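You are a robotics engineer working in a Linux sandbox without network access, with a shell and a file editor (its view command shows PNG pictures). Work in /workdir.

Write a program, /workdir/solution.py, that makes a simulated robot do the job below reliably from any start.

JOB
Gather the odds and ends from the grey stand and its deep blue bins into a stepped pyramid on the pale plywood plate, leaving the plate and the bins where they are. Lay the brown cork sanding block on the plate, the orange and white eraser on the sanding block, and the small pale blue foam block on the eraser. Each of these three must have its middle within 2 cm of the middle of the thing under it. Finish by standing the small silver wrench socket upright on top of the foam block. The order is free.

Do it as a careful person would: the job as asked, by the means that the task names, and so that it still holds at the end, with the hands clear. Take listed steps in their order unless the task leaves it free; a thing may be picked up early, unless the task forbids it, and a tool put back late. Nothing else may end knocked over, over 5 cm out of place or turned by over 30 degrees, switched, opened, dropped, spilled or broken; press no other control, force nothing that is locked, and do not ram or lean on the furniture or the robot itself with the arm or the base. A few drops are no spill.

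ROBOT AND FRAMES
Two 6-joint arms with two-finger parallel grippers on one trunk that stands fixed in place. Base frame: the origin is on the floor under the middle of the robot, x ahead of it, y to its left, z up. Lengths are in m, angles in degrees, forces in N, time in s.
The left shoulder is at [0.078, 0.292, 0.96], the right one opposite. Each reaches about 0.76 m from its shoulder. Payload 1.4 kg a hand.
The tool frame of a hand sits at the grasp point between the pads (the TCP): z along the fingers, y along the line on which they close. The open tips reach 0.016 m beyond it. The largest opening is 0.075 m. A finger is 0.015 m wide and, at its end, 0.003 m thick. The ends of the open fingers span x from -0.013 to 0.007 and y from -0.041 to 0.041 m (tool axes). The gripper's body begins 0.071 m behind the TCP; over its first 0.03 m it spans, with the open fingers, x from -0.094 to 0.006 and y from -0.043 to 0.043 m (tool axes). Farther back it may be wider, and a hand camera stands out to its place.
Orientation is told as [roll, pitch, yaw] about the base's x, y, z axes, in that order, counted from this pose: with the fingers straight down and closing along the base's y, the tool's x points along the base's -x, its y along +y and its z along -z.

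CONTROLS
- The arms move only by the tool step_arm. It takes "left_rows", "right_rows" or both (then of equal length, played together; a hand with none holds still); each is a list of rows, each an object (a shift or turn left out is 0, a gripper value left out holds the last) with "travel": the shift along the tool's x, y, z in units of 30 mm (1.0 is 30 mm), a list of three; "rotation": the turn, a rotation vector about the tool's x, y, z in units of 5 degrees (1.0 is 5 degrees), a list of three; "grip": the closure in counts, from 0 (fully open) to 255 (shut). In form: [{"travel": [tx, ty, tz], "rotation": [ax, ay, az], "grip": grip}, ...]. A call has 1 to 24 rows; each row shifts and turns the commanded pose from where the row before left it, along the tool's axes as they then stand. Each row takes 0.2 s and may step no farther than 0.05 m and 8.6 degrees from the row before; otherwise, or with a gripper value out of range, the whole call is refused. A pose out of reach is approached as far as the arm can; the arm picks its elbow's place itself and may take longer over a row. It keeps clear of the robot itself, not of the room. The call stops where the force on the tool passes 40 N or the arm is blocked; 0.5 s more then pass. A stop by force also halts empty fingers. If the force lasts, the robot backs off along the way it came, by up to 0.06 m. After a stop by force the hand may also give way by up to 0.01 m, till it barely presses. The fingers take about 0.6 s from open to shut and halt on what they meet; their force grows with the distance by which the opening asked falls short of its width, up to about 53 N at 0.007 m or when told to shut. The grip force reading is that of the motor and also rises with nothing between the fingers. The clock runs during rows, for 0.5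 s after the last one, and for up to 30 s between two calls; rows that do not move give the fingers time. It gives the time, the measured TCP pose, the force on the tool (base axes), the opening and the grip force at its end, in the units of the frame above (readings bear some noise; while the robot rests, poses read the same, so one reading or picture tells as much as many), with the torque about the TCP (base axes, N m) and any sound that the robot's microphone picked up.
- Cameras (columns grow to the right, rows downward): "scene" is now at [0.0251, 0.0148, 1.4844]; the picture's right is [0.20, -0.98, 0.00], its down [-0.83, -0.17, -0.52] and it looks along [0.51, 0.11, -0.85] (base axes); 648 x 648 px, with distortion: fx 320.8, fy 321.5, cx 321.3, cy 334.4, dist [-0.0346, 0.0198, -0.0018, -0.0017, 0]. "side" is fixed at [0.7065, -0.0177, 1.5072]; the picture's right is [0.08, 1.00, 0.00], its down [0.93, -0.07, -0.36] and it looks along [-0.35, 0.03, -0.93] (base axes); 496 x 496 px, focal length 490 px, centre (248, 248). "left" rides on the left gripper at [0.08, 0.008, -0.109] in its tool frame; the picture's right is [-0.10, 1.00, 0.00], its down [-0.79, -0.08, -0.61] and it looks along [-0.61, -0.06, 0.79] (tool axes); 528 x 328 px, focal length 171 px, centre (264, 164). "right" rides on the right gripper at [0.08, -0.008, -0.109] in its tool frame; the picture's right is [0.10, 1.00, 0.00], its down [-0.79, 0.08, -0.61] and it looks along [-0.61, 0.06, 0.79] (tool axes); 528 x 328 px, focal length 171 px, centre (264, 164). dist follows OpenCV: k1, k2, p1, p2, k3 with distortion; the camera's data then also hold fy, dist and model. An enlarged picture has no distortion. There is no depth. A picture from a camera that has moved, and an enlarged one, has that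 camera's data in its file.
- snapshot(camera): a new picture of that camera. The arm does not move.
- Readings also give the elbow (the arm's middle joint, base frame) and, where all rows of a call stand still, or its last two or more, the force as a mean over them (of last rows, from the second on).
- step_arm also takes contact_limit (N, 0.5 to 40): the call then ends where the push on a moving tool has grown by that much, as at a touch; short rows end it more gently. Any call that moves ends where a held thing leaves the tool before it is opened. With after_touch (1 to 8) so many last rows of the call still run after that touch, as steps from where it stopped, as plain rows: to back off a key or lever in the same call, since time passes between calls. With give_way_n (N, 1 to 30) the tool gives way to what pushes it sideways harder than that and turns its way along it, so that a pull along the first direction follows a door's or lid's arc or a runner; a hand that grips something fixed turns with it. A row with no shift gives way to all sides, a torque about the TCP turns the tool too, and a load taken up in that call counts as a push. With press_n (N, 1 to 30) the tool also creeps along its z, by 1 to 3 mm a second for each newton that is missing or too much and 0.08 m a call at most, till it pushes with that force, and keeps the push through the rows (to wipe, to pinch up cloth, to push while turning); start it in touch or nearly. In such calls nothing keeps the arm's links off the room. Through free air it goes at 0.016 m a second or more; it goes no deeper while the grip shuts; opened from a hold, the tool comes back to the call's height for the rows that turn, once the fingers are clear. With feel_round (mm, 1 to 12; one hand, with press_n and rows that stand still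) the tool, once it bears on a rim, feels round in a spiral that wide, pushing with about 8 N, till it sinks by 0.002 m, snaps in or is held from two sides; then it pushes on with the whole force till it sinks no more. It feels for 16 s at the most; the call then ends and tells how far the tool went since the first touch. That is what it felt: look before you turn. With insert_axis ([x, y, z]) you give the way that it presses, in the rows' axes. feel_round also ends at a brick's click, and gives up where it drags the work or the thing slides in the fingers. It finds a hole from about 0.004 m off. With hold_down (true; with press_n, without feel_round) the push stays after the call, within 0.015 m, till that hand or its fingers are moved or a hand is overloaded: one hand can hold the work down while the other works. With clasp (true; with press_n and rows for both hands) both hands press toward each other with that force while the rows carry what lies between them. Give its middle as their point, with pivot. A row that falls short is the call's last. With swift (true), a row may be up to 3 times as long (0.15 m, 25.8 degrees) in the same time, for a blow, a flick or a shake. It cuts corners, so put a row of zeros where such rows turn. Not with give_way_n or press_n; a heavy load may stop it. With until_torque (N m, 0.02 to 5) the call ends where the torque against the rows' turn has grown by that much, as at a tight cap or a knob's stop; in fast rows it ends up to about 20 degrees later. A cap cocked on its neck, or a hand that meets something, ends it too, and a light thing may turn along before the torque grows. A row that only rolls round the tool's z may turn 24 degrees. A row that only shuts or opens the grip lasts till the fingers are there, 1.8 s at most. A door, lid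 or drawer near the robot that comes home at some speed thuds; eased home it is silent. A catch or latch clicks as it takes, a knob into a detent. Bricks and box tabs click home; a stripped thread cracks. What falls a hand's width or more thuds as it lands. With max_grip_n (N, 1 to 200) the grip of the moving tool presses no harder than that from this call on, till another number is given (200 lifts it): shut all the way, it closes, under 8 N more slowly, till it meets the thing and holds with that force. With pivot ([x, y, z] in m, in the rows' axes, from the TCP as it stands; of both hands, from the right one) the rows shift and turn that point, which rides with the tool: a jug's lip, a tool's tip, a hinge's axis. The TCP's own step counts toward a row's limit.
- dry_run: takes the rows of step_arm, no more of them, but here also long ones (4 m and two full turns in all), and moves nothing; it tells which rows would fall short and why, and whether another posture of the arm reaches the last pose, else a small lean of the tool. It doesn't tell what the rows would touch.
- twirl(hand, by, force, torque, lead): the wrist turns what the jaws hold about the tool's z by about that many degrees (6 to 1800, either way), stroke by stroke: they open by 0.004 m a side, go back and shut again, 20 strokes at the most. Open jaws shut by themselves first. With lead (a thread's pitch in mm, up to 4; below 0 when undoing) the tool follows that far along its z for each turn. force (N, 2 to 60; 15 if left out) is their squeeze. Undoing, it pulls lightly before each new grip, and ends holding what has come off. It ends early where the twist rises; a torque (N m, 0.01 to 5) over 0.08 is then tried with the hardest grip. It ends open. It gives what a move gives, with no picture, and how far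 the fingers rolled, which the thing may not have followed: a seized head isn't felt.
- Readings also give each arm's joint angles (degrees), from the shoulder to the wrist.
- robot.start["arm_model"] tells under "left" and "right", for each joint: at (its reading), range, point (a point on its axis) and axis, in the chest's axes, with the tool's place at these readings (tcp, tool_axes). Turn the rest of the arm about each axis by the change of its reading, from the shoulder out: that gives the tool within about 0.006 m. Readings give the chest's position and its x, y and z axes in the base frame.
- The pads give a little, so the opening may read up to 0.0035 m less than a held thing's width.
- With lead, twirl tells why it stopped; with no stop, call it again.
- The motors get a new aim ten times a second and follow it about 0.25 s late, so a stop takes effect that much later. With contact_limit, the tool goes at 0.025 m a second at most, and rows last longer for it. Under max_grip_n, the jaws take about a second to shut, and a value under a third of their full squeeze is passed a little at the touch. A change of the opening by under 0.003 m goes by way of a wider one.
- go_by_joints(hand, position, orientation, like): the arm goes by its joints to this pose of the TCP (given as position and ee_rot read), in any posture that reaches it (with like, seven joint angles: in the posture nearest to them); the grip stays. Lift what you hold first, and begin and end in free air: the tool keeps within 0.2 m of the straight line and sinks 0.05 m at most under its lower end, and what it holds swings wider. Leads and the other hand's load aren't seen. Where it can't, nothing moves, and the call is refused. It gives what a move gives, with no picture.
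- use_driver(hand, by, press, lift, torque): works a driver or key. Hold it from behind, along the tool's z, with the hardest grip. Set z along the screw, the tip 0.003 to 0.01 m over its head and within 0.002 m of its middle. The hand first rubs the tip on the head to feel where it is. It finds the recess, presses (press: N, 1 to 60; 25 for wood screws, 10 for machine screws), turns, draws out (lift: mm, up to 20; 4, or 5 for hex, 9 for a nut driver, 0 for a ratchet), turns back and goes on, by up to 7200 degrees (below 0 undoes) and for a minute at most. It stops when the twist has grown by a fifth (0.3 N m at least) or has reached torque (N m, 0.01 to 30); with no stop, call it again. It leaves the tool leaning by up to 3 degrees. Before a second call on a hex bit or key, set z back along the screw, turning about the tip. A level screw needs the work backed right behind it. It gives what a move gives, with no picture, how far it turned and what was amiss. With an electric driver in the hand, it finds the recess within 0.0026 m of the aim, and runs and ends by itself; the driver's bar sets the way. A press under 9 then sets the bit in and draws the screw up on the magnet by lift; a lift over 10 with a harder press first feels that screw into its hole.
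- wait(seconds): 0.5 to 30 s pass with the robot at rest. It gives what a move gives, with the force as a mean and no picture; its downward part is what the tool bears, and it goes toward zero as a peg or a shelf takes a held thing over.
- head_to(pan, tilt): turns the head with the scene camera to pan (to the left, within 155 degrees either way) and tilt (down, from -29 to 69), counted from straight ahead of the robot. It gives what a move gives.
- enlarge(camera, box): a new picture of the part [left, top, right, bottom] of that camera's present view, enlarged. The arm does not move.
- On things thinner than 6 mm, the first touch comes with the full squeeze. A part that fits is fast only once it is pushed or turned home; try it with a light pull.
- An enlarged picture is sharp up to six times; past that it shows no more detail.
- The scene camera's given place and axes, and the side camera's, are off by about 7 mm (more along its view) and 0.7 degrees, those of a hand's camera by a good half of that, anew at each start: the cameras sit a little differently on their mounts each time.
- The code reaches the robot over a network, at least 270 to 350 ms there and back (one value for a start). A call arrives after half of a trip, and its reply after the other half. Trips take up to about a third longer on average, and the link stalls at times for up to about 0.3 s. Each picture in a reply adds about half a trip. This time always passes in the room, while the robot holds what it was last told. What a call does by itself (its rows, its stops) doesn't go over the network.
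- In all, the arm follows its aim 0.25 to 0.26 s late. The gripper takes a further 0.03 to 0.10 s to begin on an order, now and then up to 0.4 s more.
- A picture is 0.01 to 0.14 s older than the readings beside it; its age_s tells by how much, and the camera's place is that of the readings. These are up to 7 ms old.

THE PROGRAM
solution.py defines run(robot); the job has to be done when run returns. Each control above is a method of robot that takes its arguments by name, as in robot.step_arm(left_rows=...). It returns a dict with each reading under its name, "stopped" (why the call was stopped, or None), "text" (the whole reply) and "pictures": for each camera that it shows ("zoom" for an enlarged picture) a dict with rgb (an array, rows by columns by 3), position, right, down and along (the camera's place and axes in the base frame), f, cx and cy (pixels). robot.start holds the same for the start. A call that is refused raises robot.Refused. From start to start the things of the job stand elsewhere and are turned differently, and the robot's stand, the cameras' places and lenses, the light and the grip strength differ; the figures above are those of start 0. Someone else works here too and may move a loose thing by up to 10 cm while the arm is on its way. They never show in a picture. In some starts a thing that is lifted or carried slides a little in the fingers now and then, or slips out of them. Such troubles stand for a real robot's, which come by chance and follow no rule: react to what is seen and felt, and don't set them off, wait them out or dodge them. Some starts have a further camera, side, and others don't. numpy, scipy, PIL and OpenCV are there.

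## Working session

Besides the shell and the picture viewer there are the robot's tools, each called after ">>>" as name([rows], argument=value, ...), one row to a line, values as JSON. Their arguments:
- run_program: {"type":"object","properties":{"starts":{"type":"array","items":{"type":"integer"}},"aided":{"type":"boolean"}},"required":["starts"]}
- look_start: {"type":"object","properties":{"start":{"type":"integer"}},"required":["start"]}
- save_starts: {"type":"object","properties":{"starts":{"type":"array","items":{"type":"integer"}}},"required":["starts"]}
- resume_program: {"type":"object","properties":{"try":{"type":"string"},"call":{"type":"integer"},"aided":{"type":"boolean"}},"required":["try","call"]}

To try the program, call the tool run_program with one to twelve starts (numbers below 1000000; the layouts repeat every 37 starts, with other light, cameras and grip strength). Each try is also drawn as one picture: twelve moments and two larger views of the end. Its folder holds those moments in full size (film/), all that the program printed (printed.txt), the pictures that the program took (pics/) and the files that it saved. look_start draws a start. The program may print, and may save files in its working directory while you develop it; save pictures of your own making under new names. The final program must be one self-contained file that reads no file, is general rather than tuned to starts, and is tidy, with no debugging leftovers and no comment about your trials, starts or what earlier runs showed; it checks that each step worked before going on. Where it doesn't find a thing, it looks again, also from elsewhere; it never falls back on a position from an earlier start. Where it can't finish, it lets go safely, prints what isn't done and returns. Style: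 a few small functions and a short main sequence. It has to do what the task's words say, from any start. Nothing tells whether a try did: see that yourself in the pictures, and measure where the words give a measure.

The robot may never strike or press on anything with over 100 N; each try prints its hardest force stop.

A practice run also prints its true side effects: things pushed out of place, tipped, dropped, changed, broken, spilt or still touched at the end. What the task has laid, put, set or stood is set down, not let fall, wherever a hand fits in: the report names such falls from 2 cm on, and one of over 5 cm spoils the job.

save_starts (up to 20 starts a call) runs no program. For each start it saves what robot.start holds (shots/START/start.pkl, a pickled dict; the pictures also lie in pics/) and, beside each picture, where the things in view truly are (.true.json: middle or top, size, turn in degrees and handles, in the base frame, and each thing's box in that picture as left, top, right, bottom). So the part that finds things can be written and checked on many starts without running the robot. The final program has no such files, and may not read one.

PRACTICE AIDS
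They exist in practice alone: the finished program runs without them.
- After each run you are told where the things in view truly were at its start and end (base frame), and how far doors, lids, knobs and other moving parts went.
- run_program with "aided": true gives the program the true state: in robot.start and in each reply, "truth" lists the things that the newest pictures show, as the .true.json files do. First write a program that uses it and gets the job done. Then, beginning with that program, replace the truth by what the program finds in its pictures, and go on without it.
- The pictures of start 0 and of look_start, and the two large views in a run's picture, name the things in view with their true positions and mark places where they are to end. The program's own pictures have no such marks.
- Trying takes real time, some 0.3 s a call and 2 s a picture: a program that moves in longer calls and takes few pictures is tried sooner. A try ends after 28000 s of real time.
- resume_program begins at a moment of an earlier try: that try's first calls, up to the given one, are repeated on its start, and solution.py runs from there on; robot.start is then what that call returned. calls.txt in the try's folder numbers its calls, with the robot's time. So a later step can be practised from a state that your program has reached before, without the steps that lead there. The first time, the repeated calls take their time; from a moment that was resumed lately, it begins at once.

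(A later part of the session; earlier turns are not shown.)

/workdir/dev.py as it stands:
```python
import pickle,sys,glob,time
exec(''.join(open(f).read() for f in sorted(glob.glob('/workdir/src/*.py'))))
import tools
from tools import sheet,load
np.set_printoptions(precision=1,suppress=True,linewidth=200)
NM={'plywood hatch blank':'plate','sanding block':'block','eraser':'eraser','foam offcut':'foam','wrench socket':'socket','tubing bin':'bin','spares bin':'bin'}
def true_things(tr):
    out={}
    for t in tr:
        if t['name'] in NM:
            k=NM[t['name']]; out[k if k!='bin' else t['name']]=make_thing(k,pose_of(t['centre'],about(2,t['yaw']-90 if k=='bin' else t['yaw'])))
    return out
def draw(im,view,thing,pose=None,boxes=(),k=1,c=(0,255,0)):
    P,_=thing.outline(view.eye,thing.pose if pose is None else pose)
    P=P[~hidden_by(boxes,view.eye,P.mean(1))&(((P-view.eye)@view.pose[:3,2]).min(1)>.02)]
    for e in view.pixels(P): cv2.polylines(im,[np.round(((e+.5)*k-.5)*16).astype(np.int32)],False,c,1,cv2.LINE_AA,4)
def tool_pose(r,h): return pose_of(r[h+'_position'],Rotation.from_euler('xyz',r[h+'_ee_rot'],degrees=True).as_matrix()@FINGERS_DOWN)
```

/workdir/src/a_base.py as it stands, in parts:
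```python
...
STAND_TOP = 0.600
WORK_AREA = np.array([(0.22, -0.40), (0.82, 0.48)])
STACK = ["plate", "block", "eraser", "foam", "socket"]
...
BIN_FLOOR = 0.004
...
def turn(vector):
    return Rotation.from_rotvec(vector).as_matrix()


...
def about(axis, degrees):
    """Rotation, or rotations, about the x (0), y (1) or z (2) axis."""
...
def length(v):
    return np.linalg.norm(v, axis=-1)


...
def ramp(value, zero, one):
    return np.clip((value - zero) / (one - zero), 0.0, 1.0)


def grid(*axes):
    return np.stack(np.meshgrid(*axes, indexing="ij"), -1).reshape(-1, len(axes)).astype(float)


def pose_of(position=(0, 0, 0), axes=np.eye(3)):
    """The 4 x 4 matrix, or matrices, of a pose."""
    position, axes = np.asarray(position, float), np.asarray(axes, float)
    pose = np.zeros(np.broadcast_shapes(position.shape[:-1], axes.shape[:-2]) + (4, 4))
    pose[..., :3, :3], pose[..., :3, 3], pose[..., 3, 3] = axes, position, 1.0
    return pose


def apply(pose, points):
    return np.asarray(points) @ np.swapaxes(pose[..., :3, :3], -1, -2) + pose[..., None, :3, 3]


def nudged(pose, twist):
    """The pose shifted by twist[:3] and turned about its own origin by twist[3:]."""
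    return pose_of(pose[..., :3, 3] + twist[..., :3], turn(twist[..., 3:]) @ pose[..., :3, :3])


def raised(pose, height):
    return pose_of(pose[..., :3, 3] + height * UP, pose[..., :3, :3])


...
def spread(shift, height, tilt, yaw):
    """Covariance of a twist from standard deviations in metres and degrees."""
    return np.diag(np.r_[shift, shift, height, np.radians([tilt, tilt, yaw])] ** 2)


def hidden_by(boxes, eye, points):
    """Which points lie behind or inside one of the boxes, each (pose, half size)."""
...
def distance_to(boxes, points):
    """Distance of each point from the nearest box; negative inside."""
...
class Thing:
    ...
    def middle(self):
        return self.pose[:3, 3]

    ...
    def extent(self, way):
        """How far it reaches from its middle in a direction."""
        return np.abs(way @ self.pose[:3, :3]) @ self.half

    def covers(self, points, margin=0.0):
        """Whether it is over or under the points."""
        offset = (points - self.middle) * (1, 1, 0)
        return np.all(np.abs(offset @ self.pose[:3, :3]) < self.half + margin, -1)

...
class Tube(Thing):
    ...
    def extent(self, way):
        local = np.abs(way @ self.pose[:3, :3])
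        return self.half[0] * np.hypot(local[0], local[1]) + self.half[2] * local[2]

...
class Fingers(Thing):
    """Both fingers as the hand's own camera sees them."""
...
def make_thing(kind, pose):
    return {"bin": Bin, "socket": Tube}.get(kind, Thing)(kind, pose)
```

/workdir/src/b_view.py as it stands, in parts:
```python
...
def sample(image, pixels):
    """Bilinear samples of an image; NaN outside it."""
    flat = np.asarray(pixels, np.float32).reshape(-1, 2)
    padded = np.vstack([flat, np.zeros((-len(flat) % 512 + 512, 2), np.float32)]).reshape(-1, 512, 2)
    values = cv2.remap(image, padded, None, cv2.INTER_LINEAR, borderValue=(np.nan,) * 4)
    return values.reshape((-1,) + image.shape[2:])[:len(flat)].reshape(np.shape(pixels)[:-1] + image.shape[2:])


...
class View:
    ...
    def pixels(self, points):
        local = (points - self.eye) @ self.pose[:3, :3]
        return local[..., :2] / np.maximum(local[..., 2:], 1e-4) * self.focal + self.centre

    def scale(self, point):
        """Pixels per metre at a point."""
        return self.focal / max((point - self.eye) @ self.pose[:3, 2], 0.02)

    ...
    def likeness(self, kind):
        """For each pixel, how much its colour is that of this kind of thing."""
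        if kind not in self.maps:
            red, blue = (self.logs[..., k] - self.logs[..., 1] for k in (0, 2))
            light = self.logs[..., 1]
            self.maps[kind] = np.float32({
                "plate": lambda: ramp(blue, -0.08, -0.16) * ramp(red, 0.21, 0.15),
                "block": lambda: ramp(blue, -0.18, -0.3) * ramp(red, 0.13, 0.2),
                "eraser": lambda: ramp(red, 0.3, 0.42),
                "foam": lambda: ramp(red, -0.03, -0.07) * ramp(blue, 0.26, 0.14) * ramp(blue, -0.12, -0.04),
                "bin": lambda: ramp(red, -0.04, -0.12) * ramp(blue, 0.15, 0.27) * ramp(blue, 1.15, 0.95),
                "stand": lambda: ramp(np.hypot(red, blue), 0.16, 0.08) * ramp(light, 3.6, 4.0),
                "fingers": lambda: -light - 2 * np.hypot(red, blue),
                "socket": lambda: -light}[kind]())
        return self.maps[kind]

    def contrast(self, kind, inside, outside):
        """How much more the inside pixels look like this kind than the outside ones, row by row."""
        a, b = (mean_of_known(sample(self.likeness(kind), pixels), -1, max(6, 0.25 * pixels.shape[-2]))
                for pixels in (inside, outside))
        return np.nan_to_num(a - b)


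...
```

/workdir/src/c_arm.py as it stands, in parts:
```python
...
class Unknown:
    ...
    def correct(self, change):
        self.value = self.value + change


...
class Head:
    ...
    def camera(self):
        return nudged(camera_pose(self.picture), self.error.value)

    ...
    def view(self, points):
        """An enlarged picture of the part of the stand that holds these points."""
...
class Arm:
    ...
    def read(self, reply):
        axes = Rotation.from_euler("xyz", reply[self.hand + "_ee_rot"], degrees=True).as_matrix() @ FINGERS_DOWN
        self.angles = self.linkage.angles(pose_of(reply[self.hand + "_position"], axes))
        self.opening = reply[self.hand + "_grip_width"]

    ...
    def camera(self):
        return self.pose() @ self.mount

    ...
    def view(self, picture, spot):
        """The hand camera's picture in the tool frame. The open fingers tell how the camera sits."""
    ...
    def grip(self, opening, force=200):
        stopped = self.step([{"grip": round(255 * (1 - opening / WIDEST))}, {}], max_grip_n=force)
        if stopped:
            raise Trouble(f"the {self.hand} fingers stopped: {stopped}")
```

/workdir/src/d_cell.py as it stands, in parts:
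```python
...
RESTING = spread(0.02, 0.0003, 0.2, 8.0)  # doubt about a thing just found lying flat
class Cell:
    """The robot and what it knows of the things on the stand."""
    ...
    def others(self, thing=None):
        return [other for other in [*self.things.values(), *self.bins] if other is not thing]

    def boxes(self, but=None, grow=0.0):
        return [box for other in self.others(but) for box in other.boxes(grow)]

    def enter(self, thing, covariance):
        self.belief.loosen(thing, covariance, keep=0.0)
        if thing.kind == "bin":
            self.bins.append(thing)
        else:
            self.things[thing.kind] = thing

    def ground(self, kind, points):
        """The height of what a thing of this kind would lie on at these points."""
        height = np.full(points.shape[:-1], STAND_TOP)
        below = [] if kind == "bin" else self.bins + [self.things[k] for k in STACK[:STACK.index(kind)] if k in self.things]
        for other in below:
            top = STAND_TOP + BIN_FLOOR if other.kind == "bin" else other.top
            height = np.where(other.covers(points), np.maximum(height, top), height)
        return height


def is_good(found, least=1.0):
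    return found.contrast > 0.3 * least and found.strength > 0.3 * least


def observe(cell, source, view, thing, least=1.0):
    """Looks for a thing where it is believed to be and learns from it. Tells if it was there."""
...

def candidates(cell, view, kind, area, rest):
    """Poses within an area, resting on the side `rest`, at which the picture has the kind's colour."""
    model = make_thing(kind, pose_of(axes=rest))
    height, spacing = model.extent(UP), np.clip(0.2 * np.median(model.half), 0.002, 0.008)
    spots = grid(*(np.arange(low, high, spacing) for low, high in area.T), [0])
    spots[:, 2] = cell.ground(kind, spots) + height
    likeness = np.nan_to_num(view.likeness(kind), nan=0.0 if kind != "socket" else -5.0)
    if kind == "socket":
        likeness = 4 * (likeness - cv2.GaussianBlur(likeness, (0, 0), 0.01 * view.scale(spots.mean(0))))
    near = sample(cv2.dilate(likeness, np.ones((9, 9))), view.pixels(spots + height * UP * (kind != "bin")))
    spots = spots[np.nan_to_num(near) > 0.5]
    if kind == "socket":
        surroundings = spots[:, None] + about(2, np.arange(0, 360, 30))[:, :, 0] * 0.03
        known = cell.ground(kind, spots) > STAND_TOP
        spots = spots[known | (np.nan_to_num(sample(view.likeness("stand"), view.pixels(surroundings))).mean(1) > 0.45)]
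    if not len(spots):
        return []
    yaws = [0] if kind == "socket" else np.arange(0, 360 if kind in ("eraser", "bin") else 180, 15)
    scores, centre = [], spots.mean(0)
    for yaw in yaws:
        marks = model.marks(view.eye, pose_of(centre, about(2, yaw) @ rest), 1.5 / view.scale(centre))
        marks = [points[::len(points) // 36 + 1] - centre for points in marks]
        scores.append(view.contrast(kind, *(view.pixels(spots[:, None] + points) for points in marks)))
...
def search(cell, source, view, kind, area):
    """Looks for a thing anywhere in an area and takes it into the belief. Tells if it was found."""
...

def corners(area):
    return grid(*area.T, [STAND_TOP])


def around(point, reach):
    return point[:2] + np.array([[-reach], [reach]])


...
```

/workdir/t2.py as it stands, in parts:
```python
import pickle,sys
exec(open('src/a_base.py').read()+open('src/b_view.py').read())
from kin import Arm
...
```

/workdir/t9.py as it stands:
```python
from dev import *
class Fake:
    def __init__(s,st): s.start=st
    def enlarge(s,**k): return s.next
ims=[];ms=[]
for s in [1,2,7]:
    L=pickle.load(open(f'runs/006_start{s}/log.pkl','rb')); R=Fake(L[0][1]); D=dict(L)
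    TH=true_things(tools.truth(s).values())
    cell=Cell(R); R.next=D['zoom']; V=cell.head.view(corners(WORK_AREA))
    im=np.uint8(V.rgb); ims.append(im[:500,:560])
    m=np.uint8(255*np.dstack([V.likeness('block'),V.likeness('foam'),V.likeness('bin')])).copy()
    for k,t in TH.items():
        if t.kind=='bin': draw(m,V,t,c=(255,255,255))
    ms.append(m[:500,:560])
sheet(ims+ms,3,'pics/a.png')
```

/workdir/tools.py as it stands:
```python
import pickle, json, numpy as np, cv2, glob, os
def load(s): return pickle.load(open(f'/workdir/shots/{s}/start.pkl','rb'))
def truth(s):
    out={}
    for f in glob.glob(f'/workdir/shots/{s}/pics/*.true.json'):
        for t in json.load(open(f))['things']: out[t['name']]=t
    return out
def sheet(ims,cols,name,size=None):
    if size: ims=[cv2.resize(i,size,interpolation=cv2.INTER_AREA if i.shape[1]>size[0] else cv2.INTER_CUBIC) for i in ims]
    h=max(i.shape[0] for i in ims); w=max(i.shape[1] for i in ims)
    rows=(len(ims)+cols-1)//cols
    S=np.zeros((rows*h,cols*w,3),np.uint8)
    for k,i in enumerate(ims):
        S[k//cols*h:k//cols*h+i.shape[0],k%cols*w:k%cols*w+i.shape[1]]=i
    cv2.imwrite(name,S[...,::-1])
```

View /workdir/pics/a.png

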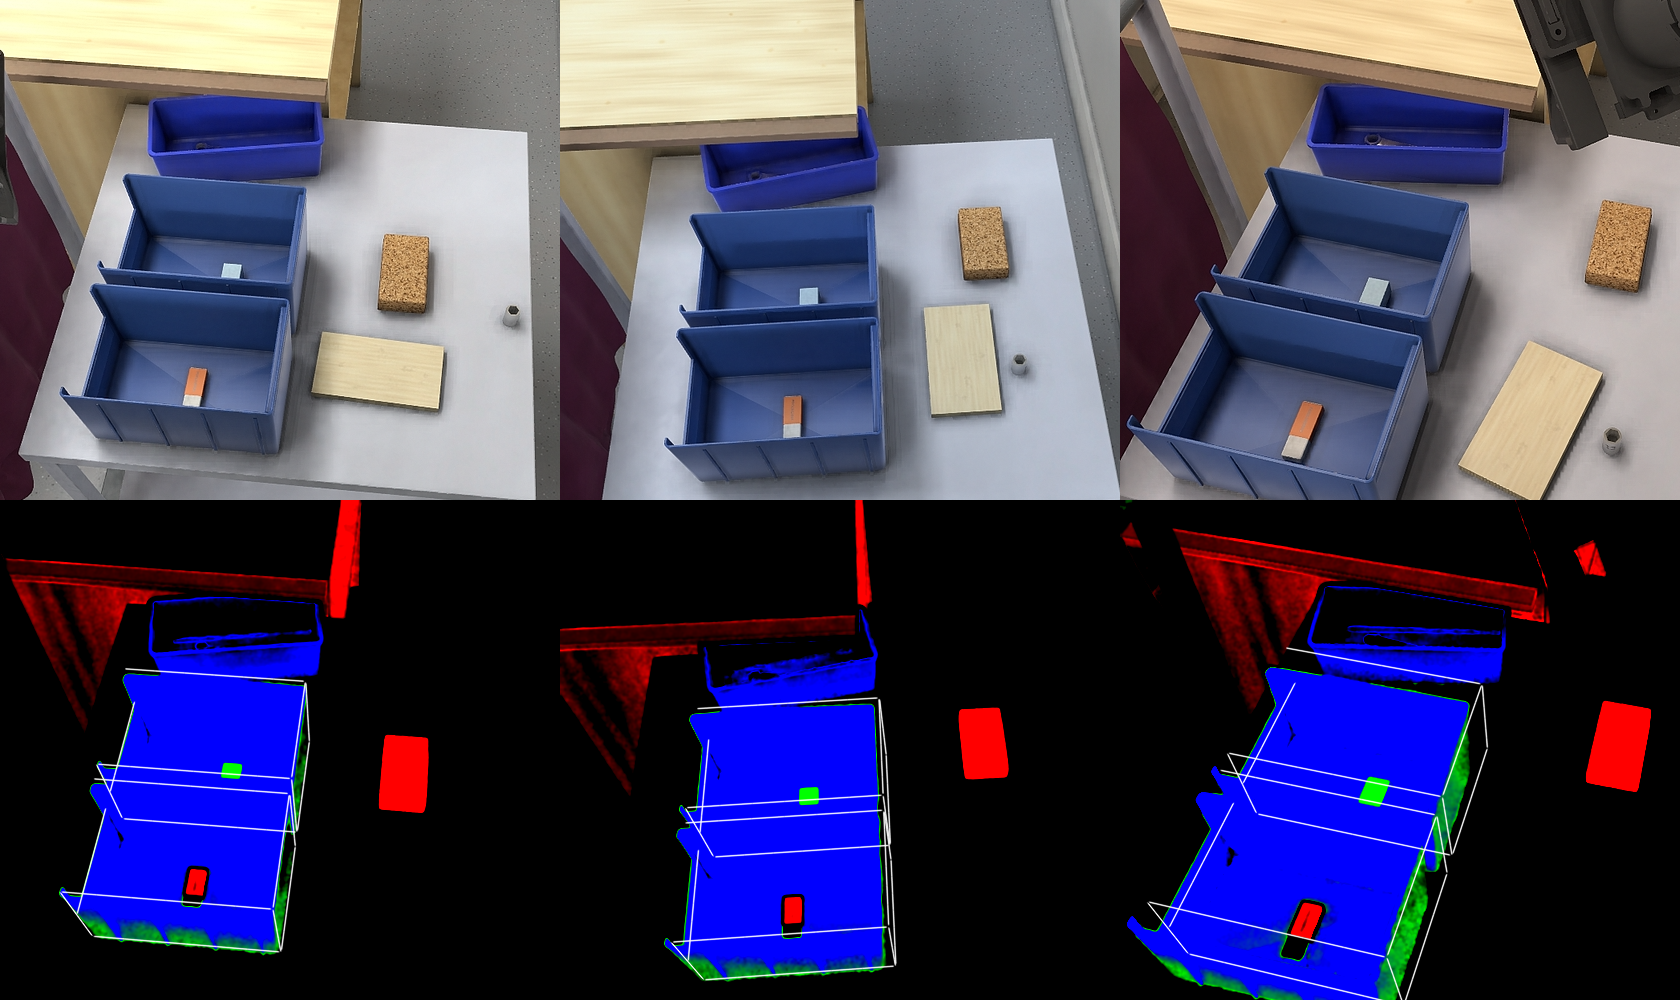

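```bash
cd /workdir && python - <<'EOF'
s=open('src/b_view.py').read()
s=s.replace('''"bin": lambda: ramp(red, -0.04, -0.12) * ramp(blue, 0.15, 0.27) * ramp(blue, 1.15, 0.95),''','''"bin": lambda: ramp(blue - red, 0.08, 0.2) * ramp(blue + 2 * red, 0.5, 0.3),''')
s=s.replace('''"socket": lambda: -light}''','''"socket": lambda: -light - 2 * np.maximum(blue - red, 0)}''')
open('src/b_view.py','w').write(s)
s=open('src/a_base.py').read()
s=s.replace("WORK_AREA = np.array([(0.22, -0.40), (0.82, 0.48)])","WORK_AREA = np.array([(0.20, -0.58), (0.82, 0.48)])")
open('src/a_base.py','w').write(s)
s=open('src/d_cell.py').read()
s=s.replace('''        known = cell.ground(kind, spots) > STAND_TOP
''','''        known = cell.ground(kind, spots) > STAND_TOP + 2 * BIN_FLOOR
''')
open('src/d_cell.py','w').write(s)
EOF
python t9.py; python t8.py 2>&1 | cut -c1-210
```

```text
1 t 2.7 [np.True_, np.True_]
plate [-4.1 -9.6] 0.2 | block [ -2.8 -10.1] -0.2 | eraser [-4.7 -7.7] 0.9 | foam [ -2.9 -10. ] 9.0 | socket [ -2.6 -12. ] -32.1 | bin [-1.1 -7.4] 0.0 | bin [-1.1 -6.7] -0.2 | 
   l [-6.2  4.9 -1.9] [ 1.7  2.  -0.4] [ 0.6 -0.2 -0.3] plate:1.00/0.70/2 socket:1.24/0.51/1 bin:0.89/0.60/1 0.1
   l [-5.9 -0.8  0.3] [ 0.6  2.5 -0.5] [ 0.4 -2.  -0.6] eraser:0.99/0.81/2 plate:1.00/0.51/1 block:0.97/0.71/1 socket:0.94/0.43/2 bin:0.83/0.73/5 0.1
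   l [-5.8  6.9 -2.4] [ 2.5  1.9 -0.1] [ 1.8  0.8 -0.2] plate:0.99/0.64/7 block:0.99/0.70/1 socket:0.75/0.49/1 bin:0.74/0.62/2 0.1
   r [ -5.9 -11.7  -3.9] [-1.2  1.2 -2.6] [-1.5 -1.4 -0.2] plate:0.98/0.59/7 block:0.98/0.68/1 socket:0.75/0.44/3 bin:0.60/0.45/3 bin:0.78/0.52/7 0.2
   r [-8.8 -7.3 -4.1] [-0.4  2.6 -2.2] [-1.5  0.6  1.3] block:0.99/0.66/3 bin:0.53/0.64/1 bin:0.54/0.50/1 0.1
   r [-5.  -5.3  3.3] [-0.9  1.4 -3. ] [2.2 1.4 3.4] socket:0.75/0.39/6 block:0.99/0.65/4 0.1
   r [ -4.4 -11.6  -1.7] [-1.9  1.3 -3.1] [-0.2 -2.7 -0.2] plate:1.00/0.64/3 block:0.99/0.69/1 bin:0.69/0.40/0 0.1
   r [ -9.1 -10.4   3.6] [-0.8  1.5 -3.1] [ 0.9 -0.7  2.7] socket:1.15/0.46/2 block:1.00/0.60/2 plate:1.00/0.44/4 0.1
plate [-6.8 -1.8] 0.6 | block [-5.  -2.1] -0.1 | eraser [-6.9  0.8] -0.1 | foam [-6.  -1.6] 9.3 | socket [-5.1 -3.9] -31.7 | bin [-5.2  1.3] -0.4 | bin [-4.9  0.6] -0.2 | 
MISSING socket
2 t 2.8 [np.True_, np.True_]
plate [-6.3 -0.8] 0.1 | block [-5.3 -0.4] 0.2 | eraser [-7.2  1.1] 0.6 | foam [-5.7 -0.2] 8.4 | bin [-3.6  2.5] 0.4 | bin [-4.4  1.9] 0.6 | 
   l [-9.7 10.1 -3. ] [2.1 3.4 0.3] [ 0.3  1.3 -0.9] eraser:1.00/0.74/8 bin:0.81/0.72/8 bin:0.88/0.63/3 0.1
   l [-16.1   6.1 -10.3] [ 1.9  4.9 -0.1] [-1.5 -0.7 -1.4] foam:1.00/0.64/7 block:0.99/0.71/5 bin:0.91/0.53/2 0.1
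   l [-10.4  19.   -9.8] [ 4.1  4.2 -0.2] [ 1.8  1.1 -0.8] plate:0.99/0.52/7 block:0.96/0.73/0 bin:0.40/0.69/1 0.1
   r [-1.7  0.4  1.8] [ 0.5 -2.3  0.1] [-2.8 -0.8  0.6] plate:0.99/0.69/5 block:0.97/0.74/1 bin:0.46/0.73/1 bin:0.86/0.56/2 0.1
   r [-0.2  4.1  5.4] [ 0.8 -1.6  0.1] [-2.4 -0.1  0.3] block:0.92/0.63/3 bin:0.73/0.60/1 0.1
Traceback (most recent call last):
  File "/workdir/t8.py", line 33, in <module>
    try: look(cell,a,cell.things[NM[n]])
                     ~~~~~~~~~~~^^^^^^^
KeyError: 'socket'
```

View /workdir/pics/b.png

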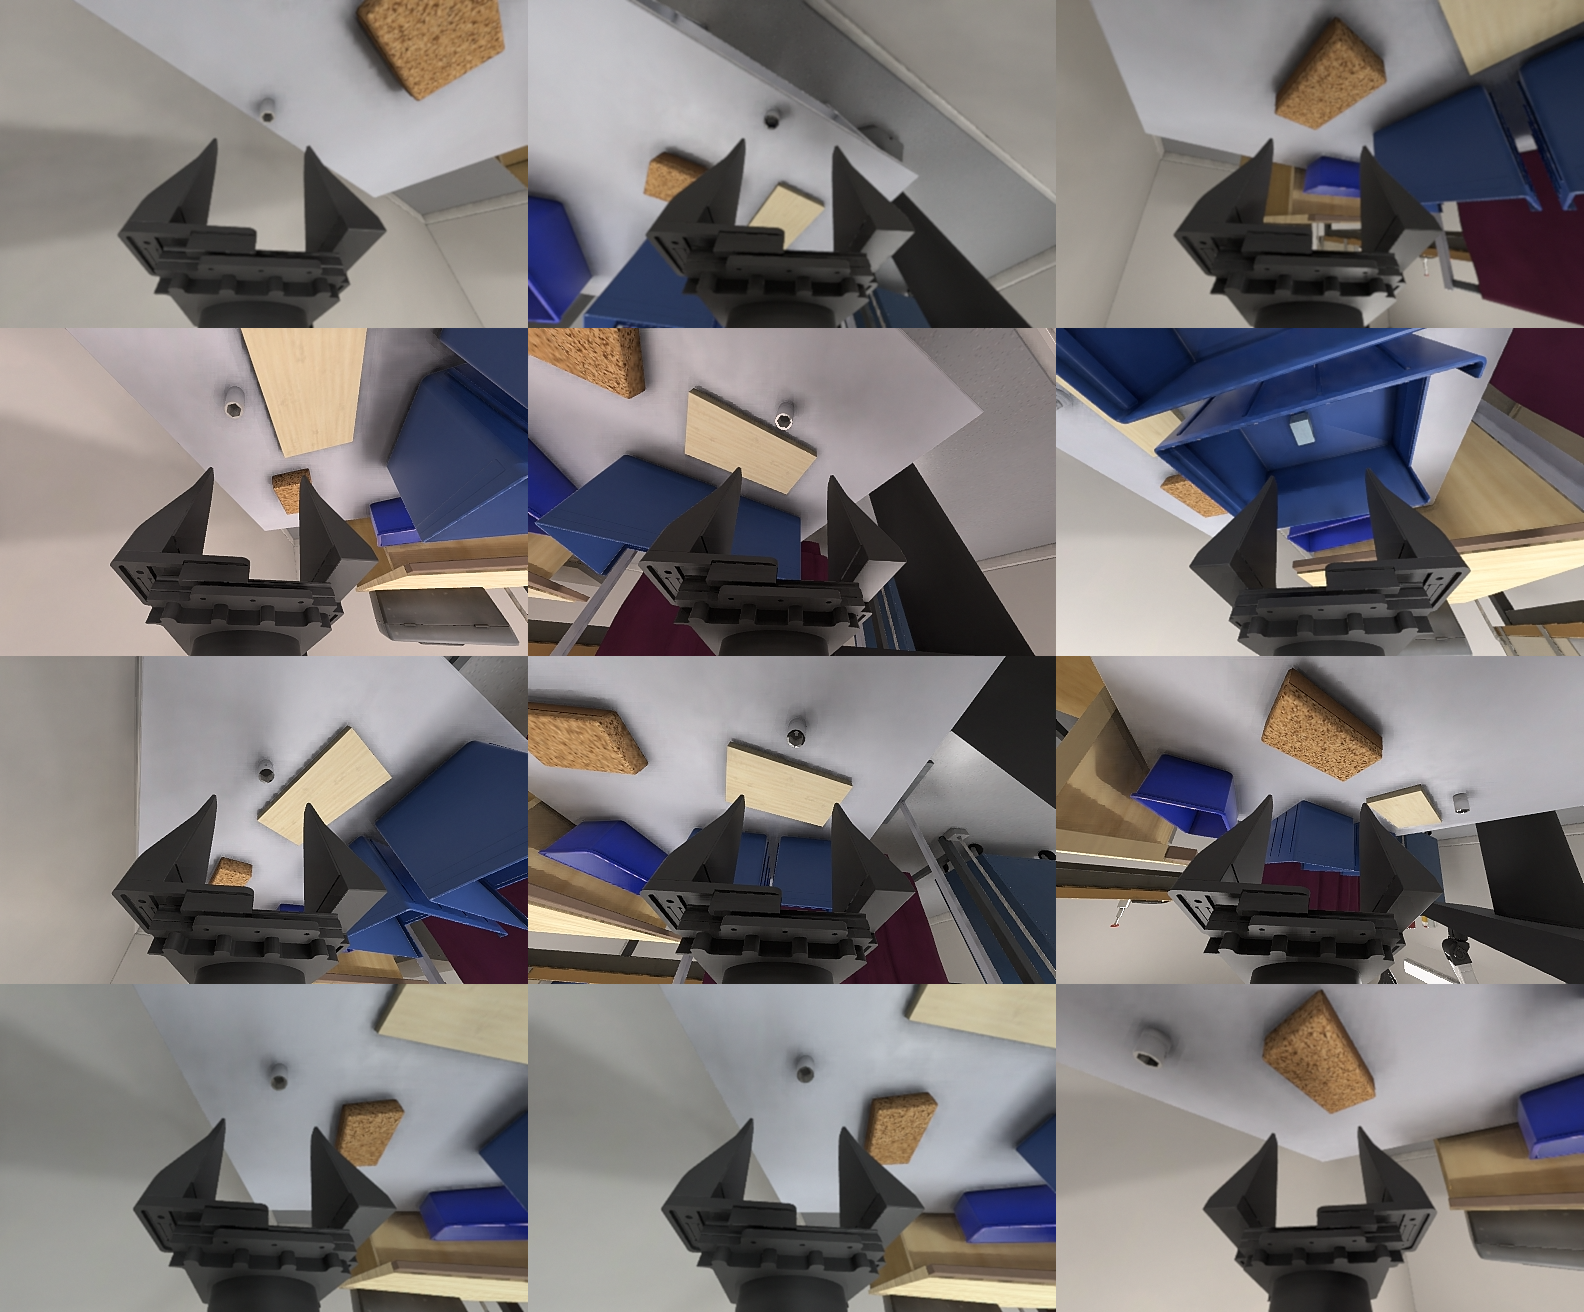

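```bash
cd /workdir && cat > t10.py <<'EOF'
from dev import *
import dev
class Fake:
    def __init__(s,st): s.start=st
    def enlarge(s,**k): return s.next
ims=[]
for s in [1,2,7,10,13]:
    L=pickle.load(open(f'runs/006_start{s}/log.pkl','rb')); R=Fake(L[0][1]); D=dict(L)
    TH=true_things(tools.truth(s).values())
    cell=Cell(R); R.next=D['zoom']; V=cell.head.view(corners(WORK_AREA))
    for k in ['bin','bin']+STACK[:-1]: 
        if not search(cell,cell.head,V,k,WORK_AREA): print('MISSING',k)
    for tag in ('zoom','zoom_s'):
      R.next=D[tag]; V=cell.head.view(corners(WORK_AREA)); out=[]
      for p in candidates(cell,V,'socket',WORK_AREA,np.eye(3)):
        t=make_thing('socket',p); f=fit(V,t,cell.boxes(None,.001),spread(.005,.004,.7,6)); d=length(p[:2,3]-TH['socket'].middle[:2])
        out.append(f'{d*1000:.0f}:{f.contrast:.2f}/{f.strength:.2f}')
        if d<.03:
            k=6 if tag=='zoom' else 3; c=V.pixels(t.middle).astype(int); im=cv2.resize(np.uint8(V.rgb),None,fx=k,fy=k,interpolation=cv2.INTER_CUBIC); draw(im,V,t,nudged(p,f.twist),k=k)
            ims.append(im[c[1]*k-110:c[1]*k+110,c[0]*k-110:c[0]*k+110])
      print(s,tag,*out)
sheet(ims,6,'pics/a.png')
EOF
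python t10.py
```

```text
1 zoom 674:1.08/0.24 11:0.98/0.40 670:1.07/0.24 633:0.72/0.21 573:0.61/0.31
1 zoom_s 11:1.35/0.50 162:0.56/0.31 207:0.51/0.17 185:0.50/0.16 192:0.50/0.18
2 zoom 7:0.74/0.36 523:0.67/0.23 557:0.66/0.23 520:0.61/0.18 545:0.62/0.19
2 zoom_s 5:0.98/0.48 136:0.54/0.32 137:0.52/0.18 175:0.00/0.00 125:0.44/0.22
7 zoom 506:1.15/0.30 503:1.16/0.29 22:0.95/0.41 422:0.73/0.23 435:0.69/0.23
7 zoom_s 22:1.08/0.53 116:0.72/0.16 49:0.77/0.14 63:0.73/0.15 45:0.71/0.20
10 zoom 20:0.74/0.43 510:0.72/0.23 544:0.72/0.23 508:0.55/0.21 526:0.72/0.21
10 zoom_s 20:0.99/0.48 144:0.58/0.17 88:0.60/0.15 130:0.57/0.13 120:0.54/0.29
13 zoom 461:1.36/0.26 22:0.89/0.43 454:0.84/0.23 442:0.80/0.19 443:0.85/0.27
13 zoom_s 22:1.00/0.53 123:0.61/0.17 139:0.61/0.18 85:0.52/0.16 95:0.54/0.15
```

```bash
cd /workdir && python - <<'EOF'
s=open('src/d_cell.py').read()
a=s.index('def candidates('); b=s.index('def corners(')
s=s[:a]+'''def likely_spots(cell, view, model, area):
    """Places in an area for the thing's middle at which the picture has its colour."""
    height, spacing = model.extent(UP), np.clip(0.2 * np.median(model.half), 0.002, 0.008)
    spots = grid(*(np.arange(low, high, spacing) for low, high in area.T), [0])
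    spots[:, 2] = cell.ground(model.kind, spots) + height
    likeness = view.likeness(model.kind)
    if model.kind != "socket":
        near = cv2.dilate(np.nan_to_num(likeness), np.ones((9, 9)))
        return spots[sample(near, view.pixels(spots)) > 0.5]
    for radius, count in ((0.013, 4), (0.02, 12)):
        ring = spots[:, None] + height * UP + radius * about(2, np.arange(count) * 360 / count)[:, :, 0]
        darker = sample(likeness, view.pixels(spots + height * UP))[:, None] - sample(likeness, view.pixels(ring))
        spots = spots[(darker > 0.25).mean(1) > 0.74]
    return spots[~hidden_by(cell.boxes(cell.things.get("socket")), view.eye, spots + height * UP)]


def candidates(cell, view, kind, area, rest):
    """The poses within an area, resting on the side `rest`, that best match the picture's colours."""
    model = make_thing(kind, pose_of(axes=rest))
    spots = likely_spots(cell, view, model, area)
    if not len(spots):
        return []
    yaws = [0] if kind == "socket" else np.arange(0, 360 if kind == "eraser" else 180, 15)
    scores, centre = [], spots.mean(0)
    for yaw in yaws:
        marks = model.marks(view.eye, pose_of(centre, about(2, yaw) @ rest), 1.5 / view.scale(centre))
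        marks = [points[::len(points) // 36 + 1] - centre for points in marks]
        scores.append(view.contrast(kind, *(view.pixels(spots[:, None] + points) for points in marks)))
    best, poses = np.max(scores, 0), []
    for _ in range(6):
        index = np.argmax(best)
        if best[index] > 0.25:
            poses.append(pose_of(spots[index], about(2, yaws[np.argmax(scores, 0)[index]]) @ rest))
        best[length(spots - spots[index]) < min(model.half[1] + 0.005, 0.04)] = 0
    return poses + [pose @ pose_of(axes=about(2, 180)) for pose in poses if kind == "bin"]


def search(cell, view, kind, area):
    """What in an area may be a thing of this kind, the best first."""
    finds = []
    for pose in candidates(cell, view, kind, area, np.eye(3)):
        thing = make_thing(kind, pose)
        for _ in range(2):
            found = fit(view, thing, cell.boxes(cell.things.get(kind), 0.001), spread(0.006, 0.003, 0.5, 8.0))
            thing.correct(found.twist * (1, 1, 0, 0, 0, 1))
        thing.pose[2, 3] += cell.ground(kind, thing.middle) - thing.foot
        taken = kind == "bin" and any(other.covers(thing.middle, 0.06) for other in cell.bins)
        if is_good(found) and not taken:
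            finds.append((min(found.contrast, 1.0) + 2 * found.strength, thing))
    return [thing for _, thing in sorted(finds, key=lambda find: -find[0])]


def locate(cell, source, view, kind, area):
    """Finds a thing in a picture and takes it into the belief. Tells if it was found."""
    view.pose = source.camera()
    for thing in search(cell, view, kind, area)[:3]:
        cell.enter(thing, RESTING)
        small = source is cell.head and thing.half.max() < 0.04
        if observe(cell, source, source.view(corners(around(thing.middle, 0.05))) if small else view, thing, 1.3):
            return True
        cell.forget(thing)
    return False


'''+s[b:]
s=s.replace('''    def ground(self''','''    def forget(self, thing):
        if thing.kind == "bin":
            self.bins.remove(thing)
        else:
            self.things.pop(thing.kind, None)

    def ground(self''')
open('src/d_cell.py','w').write(s)
EOF
cat > src/e_plan.py <<'EOF'


# ---------------------------------------------------------------- planning

Plan = namedtuple("Plan", "cost arm opening grasp release")  # tool poses in the thing's frame
GRIP_FORCE = {"block": 50, "eraser": 25, "foam": 20, "socket": 30}
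SIDES = np.array([np.eye(3), about(0, 180), about(0, 90), about(0, -90), about(1, 90), about(1, -90)])


def points_along(*path, spacing=0.005):
    return np.vstack([np.linspace(a, b, int(length(np.subtract(b, a)) / spacing) + 2) for a, b in zip(path, path[1:])])


def hand_points(arm, opening):
    """Points on the edges of fingers, body, motor and camera in the tool frame."""
    parts = [arm.mount[:3, 3] + (0.007, 0, -0.009) + 0.012 * grid(*[(-1, 1)] * 3) @ arm.mount[:3, :3].T,
             points_along((-0.014, 0, -0.113), arm.mount[:3, 3]), points_along((-0.09, 0, -0.09), (-0.09, 0, -0.125))]
    for (inner, back, tip, front), side in zip(Fingers(opening, pose_of()).corners, (1, -1)):
        parts += [points_along(*back), points_along(*front), points_along(back[4], front[4]), inner[:2], tip[:2],
                  points_along(back[5] * (1, 0, 1), back[5]), points_along(front[5] * (1, 0, 1), front[5]),
                  points_along((-0.094, side * 0.043, -0.095), (0.006, side * 0.043, -0.095)),
                  points_along((-0.044, side * 0.031, -0.095), (-0.044, side * 0.031, -0.2), spacing=0.01)]
    return np.vstack(parts)


def obstacles(cell, but=None):
    """Boxes for the things, the stand, and what may stand to either side of it."""
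    axes = cell.bins[0].pose[:3, :3]
    left = max([0.405] + [other.middle @ axes[:, 0] + 0.13 for other in cell.bins])
    right = min([-0.37] + [other.middle @ axes[:, 0] - 0.11 for other in cell.others()])
    middles = [(STAND_TOP - 1) * UP, (left + 1) * axes[:, 0], (right - 1) * axes[:, 0] + UP]
    return cell.boxes(but) + [(pose_of(middle, about(2, yaw_of(axes))), np.ones(3)) for middle in middles]


def yaw_of(axes):
    """The heading of the x axis or, if that stands steeply, of the y axis."""
    return np.degrees(np.arctan2(*axes[1::-1, 0 if abs(axes[2, 0]) < 0.7 else 1]))


def crowding(poses, points, boxes):
    """Cost of coming near boxes: the fingertips need 3 mm, the rest of the hand 14 mm."""
    wanted = np.float32(np.interp(-points[:, 2], (-0.012, 0.045), (0.003, 0.014)))
    room = (distance_to(boxes, np.float32(apply(poses, points))) / wanted).min(-1)
    return np.where(room > 0.1, 10 * (1 - np.minimum(room, 1)) ** 2, np.inf)


def strain(arm, poses):
    """Cost of working near the arm's limits, at these poses and on the way down to them."""
    cost, steep = np.full(poses.shape[:-2], np.inf), poses[..., 2, 2] < -0.45
    margin = np.minimum(arm.margin(poses[steep]), arm.margin(raised(poses[steep], 0.13)) + 3)
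    cost[steep] = np.where(margin > 0, 2 * ramp(margin, 16, 0) ** 2, np.inf)
    return cost


def grips_on(thing):
    """Ways to hold a thing as it lies: tool poses, the middles of their contact, widths and costs."""
    upright = thing.kind == "socket" and abs(thing.pose[2, 2]) > 0.7
    depth = 0.65 * (thing.top - thing.foot) + 0.001
    for yaw in np.arange(0, 360, 15) if upright else yaw_of(thing.pose) + np.arange(0, 360, 90):
        heading = about(2, yaw)
        width, play = 2 * thing.extent(heading[:, 1]), thing.extent(heading[:, 0]) - 0.013
        if width > WIDEST - 0.008:
            continue
        for pitch, shift in grid(np.arange(-44, 57, 4), np.linspace(-play, play, 2 * max(0, int(play / 0.01)) + 1) * (play > 0.01)):
            axes, slope = heading @ about(1, -pitch) @ FINGERS_DOWN, np.radians(pitch)
            sunk = (depth - 0.008 * abs(np.sin(slope))) / 2
            contact = np.r_[(thing.middle + shift * heading[:, 0])[:2], thing.top - sunk]
            pad = np.array([-0.003, 0, 0.016]) - np.array([0.1, 0, 1]) * sunk / np.cos(slope)
            cost = (pitch / (25 if upright else 45)) ** 2 + (shift / 0.035) ** 2
            yield pose_of(contact - axes @ pad, axes), contact, heading[:, 0], width, cost


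def leaning_grasps(grip):
    """The grip's pose with small rolls and yaws that the fingers will set right, and their costs."""
    pose, contact, forward = grip[:3]
    roll, yaw = grid((0, -3, 3, -6, 6, -9, 9, -12, 12), (0, -8, 8)).T
    leans = about(2, yaw) @ turn(np.radians(roll)[:, None] * forward)
    return pose_of(contact, leans) @ pose_of(-contact) @ pose, (roll / 8) ** 2 + (yaw / 10) ** 2


class Goal:
    """Where a thing is to be set down: in the middle of another thing, or at a spot on the stand."""

    def __init__(self, support=None, spot=None):
        self.support, self.spot = support, spot

    def pose(self, kind, axes):
        """The thing's pose there for axes relative to the support."""
        axes = about(2, yaw_of(self.support.pose) if self.support else 0) @ axes
        x, y, level = (*self.support.middle[:2], self.support.top) if self.support else self.spot
        return pose_of(np.array([x, y, level]) + np.multiply.outer(np.abs(axes[..., 2, :]) @ SIZES[kind] / 2, UP), axes)

    def turns(self, kind):
        """The ways in which the thing may lie there, and their costs: flat and in line is best."""
        sides = SIDES if kind == "foam" or not self.support else SIDES[:2]
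        yaws = np.arange(0, 360, 15)
        askew = np.abs(np.sin(np.radians(yaws))) * (0.0 if kind == "socket" or not self.support else 0.8)
        costs = askew[:, None] + 1.5 * (np.arange(len(sides)) > 1)
        return (about(2, yaws)[:, None] @ sides).reshape(-1, 3, 3), costs.ravel()


def cheapest(poses, costs, points, boxes):
    """Index and cost of the best pose once crowding is counted."""
    costs, open_ones = costs.copy(), np.isfinite(costs)
    if open_ones.any():
        costs[open_ones] += crowding(poses[open_ones], points, boxes)
    return np.argmin(costs), costs.min()


def release_options(arm, kind, goal, holds):
    """Tool poses that set the thing down when the tool is at `holds` in its frame, and their costs."""
    axes, costs = goal.turns(kind)
    poses = goal.pose(kind, axes) @ holds[..., None, :, :]
    return poses, costs + strain(arm, poses)


def opening_for(width, play):
    return min(WIDEST, width + 2 * play)


def plan_transfer(cell, thing, goal, arms):
    """The best way for one of these arms to take the thing to the goal in one grip, or None."""
    grips, to_thing = list(grips_on(thing)), np.linalg.inv(thing.pose)
    holds = to_thing @ np.array([grip[0] for grip in grips])
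    grasps, lean_costs = map(np.array, zip(*map(leaning_grasps, grips)))
    around_grasp, around_goal = obstacles(cell), obstacles(cell, thing)
    best = Plan(np.inf, *[None] * 4)
    for arm in arms:
        grasp_costs = np.array([grip[4] for grip in grips])[:, None] + lean_costs + strain(arm, grasps)
        releases, release_costs = release_options(arm, thing.kind, goal, holds)
        bounds = grasp_costs.min(1) + release_costs.min(1)
        for k in np.argsort(bounds):
            if bounds[k] >= best.cost:
                break
            for opening, tight in {opening_for(grips[k][3], 0.015): 0.0, opening_for(grips[k][3], 0.007): 0.4}.items():
                points = hand_points(arm, opening)
                i, cost = cheapest(grasps[k], grasp_costs[k] + tight, points, around_grasp)
                if cost + release_costs[k].min() < best.cost:
                    j, more = cheapest(releases[k], release_costs[k], points, around_goal)
                    if cost + more < best.cost:
                        best = Plan(cost + more, arm, opening, to_thing @ grasps[k, i], releases[k, j])
    return best if best.arm else None
EOF
cat > t11.py <<'EOF'
from dev import *
class Fake:
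    def __init__(s,st): s.start=st
def desc(P):
    f=-P[:3,0]; yaw=np.degrees(np.arctan2(-P[0,1],P[1,1])); R=about(2,-yaw)@P[:3,:3]
    return f'y{yaw:.0f} p{np.degrees(np.arctan2(R[0,2],-R[2,2])):.0f} r{np.degrees(np.arcsin(P[2,1])):.0f}'
def mk(s):
    cell=Cell(Fake(load(s)))
    for k,t in true_things(tools.truth(s).values()).items(): cell.enter(t,RESTING)
    return cell
if __name__=='__main__':
  for s in map(int,sys.argv[1:]):
    cell=mk(s); out=[]; t0=time.time()
    for below,k in zip(STACK,STACK[1:]):
        t=cell.things[k]; g=Goal(cell.things[below]); p=plan_transfer(cell,t,g,cell.arms)
        if p is None: out.append(f'{k} NONE'); t.pose=g.pose(k,np.eye(3)); continue
        out.append(f'{k[0]}:{p.arm.hand[0]} {p.cost:.1f} w{p.opening*1000:.0f} {desc(t.pose@p.grasp)} s{length((p.grasp@[0,0,.01,1])[:2])*1000:.0f}')
        t.pose=g.pose(k,np.eye(3))
    print(s,' | '.join(out),round(time.time()-t0),flush=True)
EOF
(python t11.py $(seq 0 18) > o1.txt 2>&1 &) ; python t11.py $(seq 19 36) > o2.txt 2>&1; sleep 20; cat o1.txt o2.txt
```

```text
0 b:r 1.6 w75 y-0 p44 r3 s10 | e:l 3.0 w75 y-90 p32 r0 s5 | f:l 3.7 w65 y90 p-28 r0 s3 | s:r 0.0 w48 y-30 p0 r0 s4 1
1 b:r 1.4 w75 y-0 p40 r3 s11 | e:l 2.0 w75 y-90 p12 r0 s4 | f:l 2.0 w49 y-82 p28 r3 s3 | s:r 0.2 w48 y120 p-4 r-3 s4 1
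2 b:r 1.3 w75 y-0 p40 r0 s11 | e:l 2.8 w75 y-90 p20 r0 s4 | f:l 1.5 w49 y-90 p24 r3 s3 | s:r 0.0 w48 y-75 p0 r0 s4 1
3 b:l 1.2 w75 y-0 p40 r0 s0 | e:l 1.9 w75 y-90 p0 r0 s3 | f:l 0.0 w65 y90 p-8 r0 s4 | s:r 0.0 w48 y-45 p0 r0 s4 1
4 b:l 2.2 w75 y-0 p52 r-3 s19 | e:l 8.5 w52 y-0 p24 r0 s22 | f:l 0.9 w65 y-90 p24 r0 s3 | s:r 0.0 w48 y-45 p0 r0 s4 1
5 b:r 1.6 w75 y-0 p44 r0 s10 | e:l 1.9 w75 y-90 p0 r0 s3 | f:l 0.1 w65 y-90 p12 r0 s3 | s:r 0.0 w48 y-15 p0 r0 s4 1
6 b:r 0.5 w75 y-0 p12 r0 s3 | e:l 1.9 w75 y-90 p0 r0 s3 | f:l 0.0 w65 y90 p-4 r0 s4 | s:r 0.0 w48 y-45 p0 r0 s4 1
7 b:r 0.4 w75 y-45 p0 r0 s4 | e:r 2.0 w75 y45 p4 r0 s4 | foam NONE | s:r 0.0 w48 y-105 p0 r0 s4 1
8 b:r 1.6 w75 y-0 p44 r3 s10 | e:l 1.9 w75 y-90 p0 r0 s3 | f:l 0.1 w65 y-90 p12 r0 s3 | s:r 0.6 w48 y15 p16 r0 s3 1
9 b:l 1.8 w75 y-0 p48 r0 s10 | e:l 1.9 w75 y90 p0 r0 s3 | f:l 1.5 w49 y-90 p12 r6 s3 | s:l 0.6 w48 y75 p-4 r-6 s4 1
10 b:l 1.2 w75 y-0 p36 r0 s1 | e:l 1.9 w75 y-90 p0 r0 s3 | f:l 1.8 w49 y-90 p12 r6 s3 | s:r 0.8 w48 y15 p20 r0 s3 1
11 b:r 7.0 w75 y8 p44 r9 s21 | e:l 2.4 w75 y-90 p32 r0 s5 | f:l 3.9 w49 y-82 p28 r6 s3 | s:r 0.0 w48 y-45 p0 r0 s4 1
12 b:l 1.5 w75 y-0 p48 r0 s1 | e:l 6.3 w75 y-90 p24 r0 s4 | f:l 0.6 w65 y-90 p28 r0 s3 | s:r 0.0 w48 y15 p-4 r0 s4 1
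13 b:r 1.5 w75 y-0 p20 r0 s13 | e:l 1.9 w75 y-90 p0 r0 s3 | f:l 0.1 w65 y-90 p12 r0 s3 | s:l 0.0 w48 y-15 p0 r0 s4 1
14 b:r 1.6 w75 y-0 p40 r0 s21 | e:l 1.9 w75 y90 p0 r0 s3 | f:l 0.1 w65 y-90 p12 r0 s3 | s:r 0.0 w48 y-60 p0 r0 s4 1
15 b:r 1.4 w75 y-0 p16 r3 s18 | e:l 1.9 w75 y-90 p0 r0 s3 | f:l 0.1 w65 y-90 p12 r0 s3 | s:r 0.0 w48 y-45 p0 r0 s4 2
16 b:l 0.8 w75 y-0 p24 r0 s13 | e:l 1.9 w75 y90 p0 r0 s3 | f:l 0.0 w65 y90 p-8 r0 s4 | s:l 0.0 w48 y45 p0 r0 s4 1
17 b:r 5.5 w75 y8 p48 r6 s41 | e:l 2.1 w75 y-90 p20 r0 s4 | f:l 0.2 w65 y-90 p20 r0 s3 | s:r 1.0 w48 y15 p24 r0 s2 1
18 b:r 1.6 w75 y-0 p44 r0 s10 | e:l 1.9 w75 y-90 p0 r0 s3 | f:l 0.0 w65 y90 p-4 r0 s4 | s:r 0.0 w48 y-15 p0 r0 s4 1
19 b:r 2.1 w75 y-0 p48 r3 s20 | e:l 2.7 w75 y90 p-8 r0 s3 | f:l 0.7 w65 y90 p-8 r0 s4 | s:r 0.1 w48 y75 p-4 r0 s4 1
20 b:l 2.1 w75 y-0 p52 r0 s19 | e:l 2.1 w75 y-90 p16 r0 s4 | f:l 0.2 w65 y-90 p20 r0 s3 | s:r 0.0 w48 y-60 p0 r0 s4 1
21 b:r 0.7 w75 y-0 p24 r0 s2 | e:l 1.9 w75 y-90 p0 r0 s3 | f:l 0.1 w65 y-90 p12 r0 s3 | s:r 0.0 w48 y-30 p0 r0 s4 1
22 b:r 1.4 w75 y-0 p44 r0 s0 | e:l 1.9 w75 y-90 p0 r0 s3 | f:l 0.0 w65 y90 p-8 r0 s4 | s:r 0.0 w48 y-45 p0 r0 s4 1
23 b:l 1.4 w75 y-0 p44 r0 s10 | e:l 2.0 w75 y-90 p4 r0 s4 | f:l 0.1 w65 y-90 p12 r0 s3 | s:r 0.0 w48 y-90 p0 r0 s4 1
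24 b:l 4.6 w75 y-0 p48 r0 s43 | e:l 1.9 w75 y-90 p0 r0 s3 | f:l 0.0 w65 y90 p-8 r0 s4 | s:r 0.2 w48 y120 p-12 r0 s4 1
25 b:r 0.6 w75 y-45 p20 r0 s3 | e:r 4.9 w52 y-45 p4 r0 s22 | foam NONE | s:r 0.0 w48 y45 p0 r0 s4 1
26 b:r 1.3 w75 y-0 p40 r0 s11 | e:l 2.2 w75 y-90 p24 r0 s4 | f:l 0.3 w65 y-90 p24 r0 s3 | s:r 0.0 w48 y-45 p0 r0 s4 1
27 b:r 2.3 w75 y-0 p48 r3 s20 | e:l 9.0 w52 y-0 p24 r0 s22 | f:l 1.8 w65 y-90 p36 r0 s3 | s:r 0.0 w48 y-30 p0 r0 s4 1
28 b:r 2.5 w75 y-0 p52 r0 s19 | e:l 1.9 w75 y-90 p0 r0 s3 | f:l 0.0 w65 y90 p-4 r0 s4 | s:r 0.6 w48 y15 p20 r0 s3 1
29 b:r 0.8 w75 y-0 p12 r0 s14 | e:l 1.9 w75 y-90 p0 r0 s3 | f:l 0.1 w65 y-90 p12 r0 s3 | s:r 0.0 w48 y-15 p0 r0 s4 1
30 b:l 2.7 w75 y-0 p48 r0 s20 | e:l 1.9 w75 y-90 p0 r0 s3 | f:l 0.1 w65 y-90 p12 r0 s3 | s:r 0.6 w48 y15 p20 r0 s3 1
31 b:l 1.4 w75 y-0 p40 r-3 s11 | e:l 1.9 w75 y-90 p0 r0 s3 | f:l 0.1 w65 y-90 p12 r0 s3 | s:r 0.9 w48 y15 p24 r0 s2 1
32 b:r 0.8 w75 y-0 p24 r0 s13 | e:l 2.4 w75 y-90 p20 r0 s4 | f:l 0.5 w65 y-90 p24 r0 s3 | s:r 0.1 w48 y120 p-4 r0 s4 1
33 b:r 0.5 w75 y-0 p16 r0 s3 | e:l 1.9 w75 y-90 p0 r0 s3 | f:l 0.0 w65 y90 p-8 r0 s4 | s:r 0.0 w48 y-15 p0 r0 s4 2
34 b:l 1.8 w75 y-0 p44 r-3 s10 | e:l 1.9 w75 y-90 p0 r0 s3 | f:l 0.0 w65 y90 p-4 r0 s4 | s:l 0.0 w48 y-150 p0 r0 s4 1
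35 b:r 4.9 w75 y8 p52 r9 s2 | e:l 2.0 w75 y-90 p8 r0 s4 | f:l 0.1 w65 y-90 p12 r0 s3 | s:r 0.0 w48 y45 p0 r0 s4 1
36 b:l 4.1 w75 y-0 p48 r0 s41 | e:l 1.9 w75 y-90 p0 r0 s3 | f:l 0.7 w49 y90 p-4 r-3 s4 | s:r 0.2 w48 y-90 p-8 r0 s4 1
```

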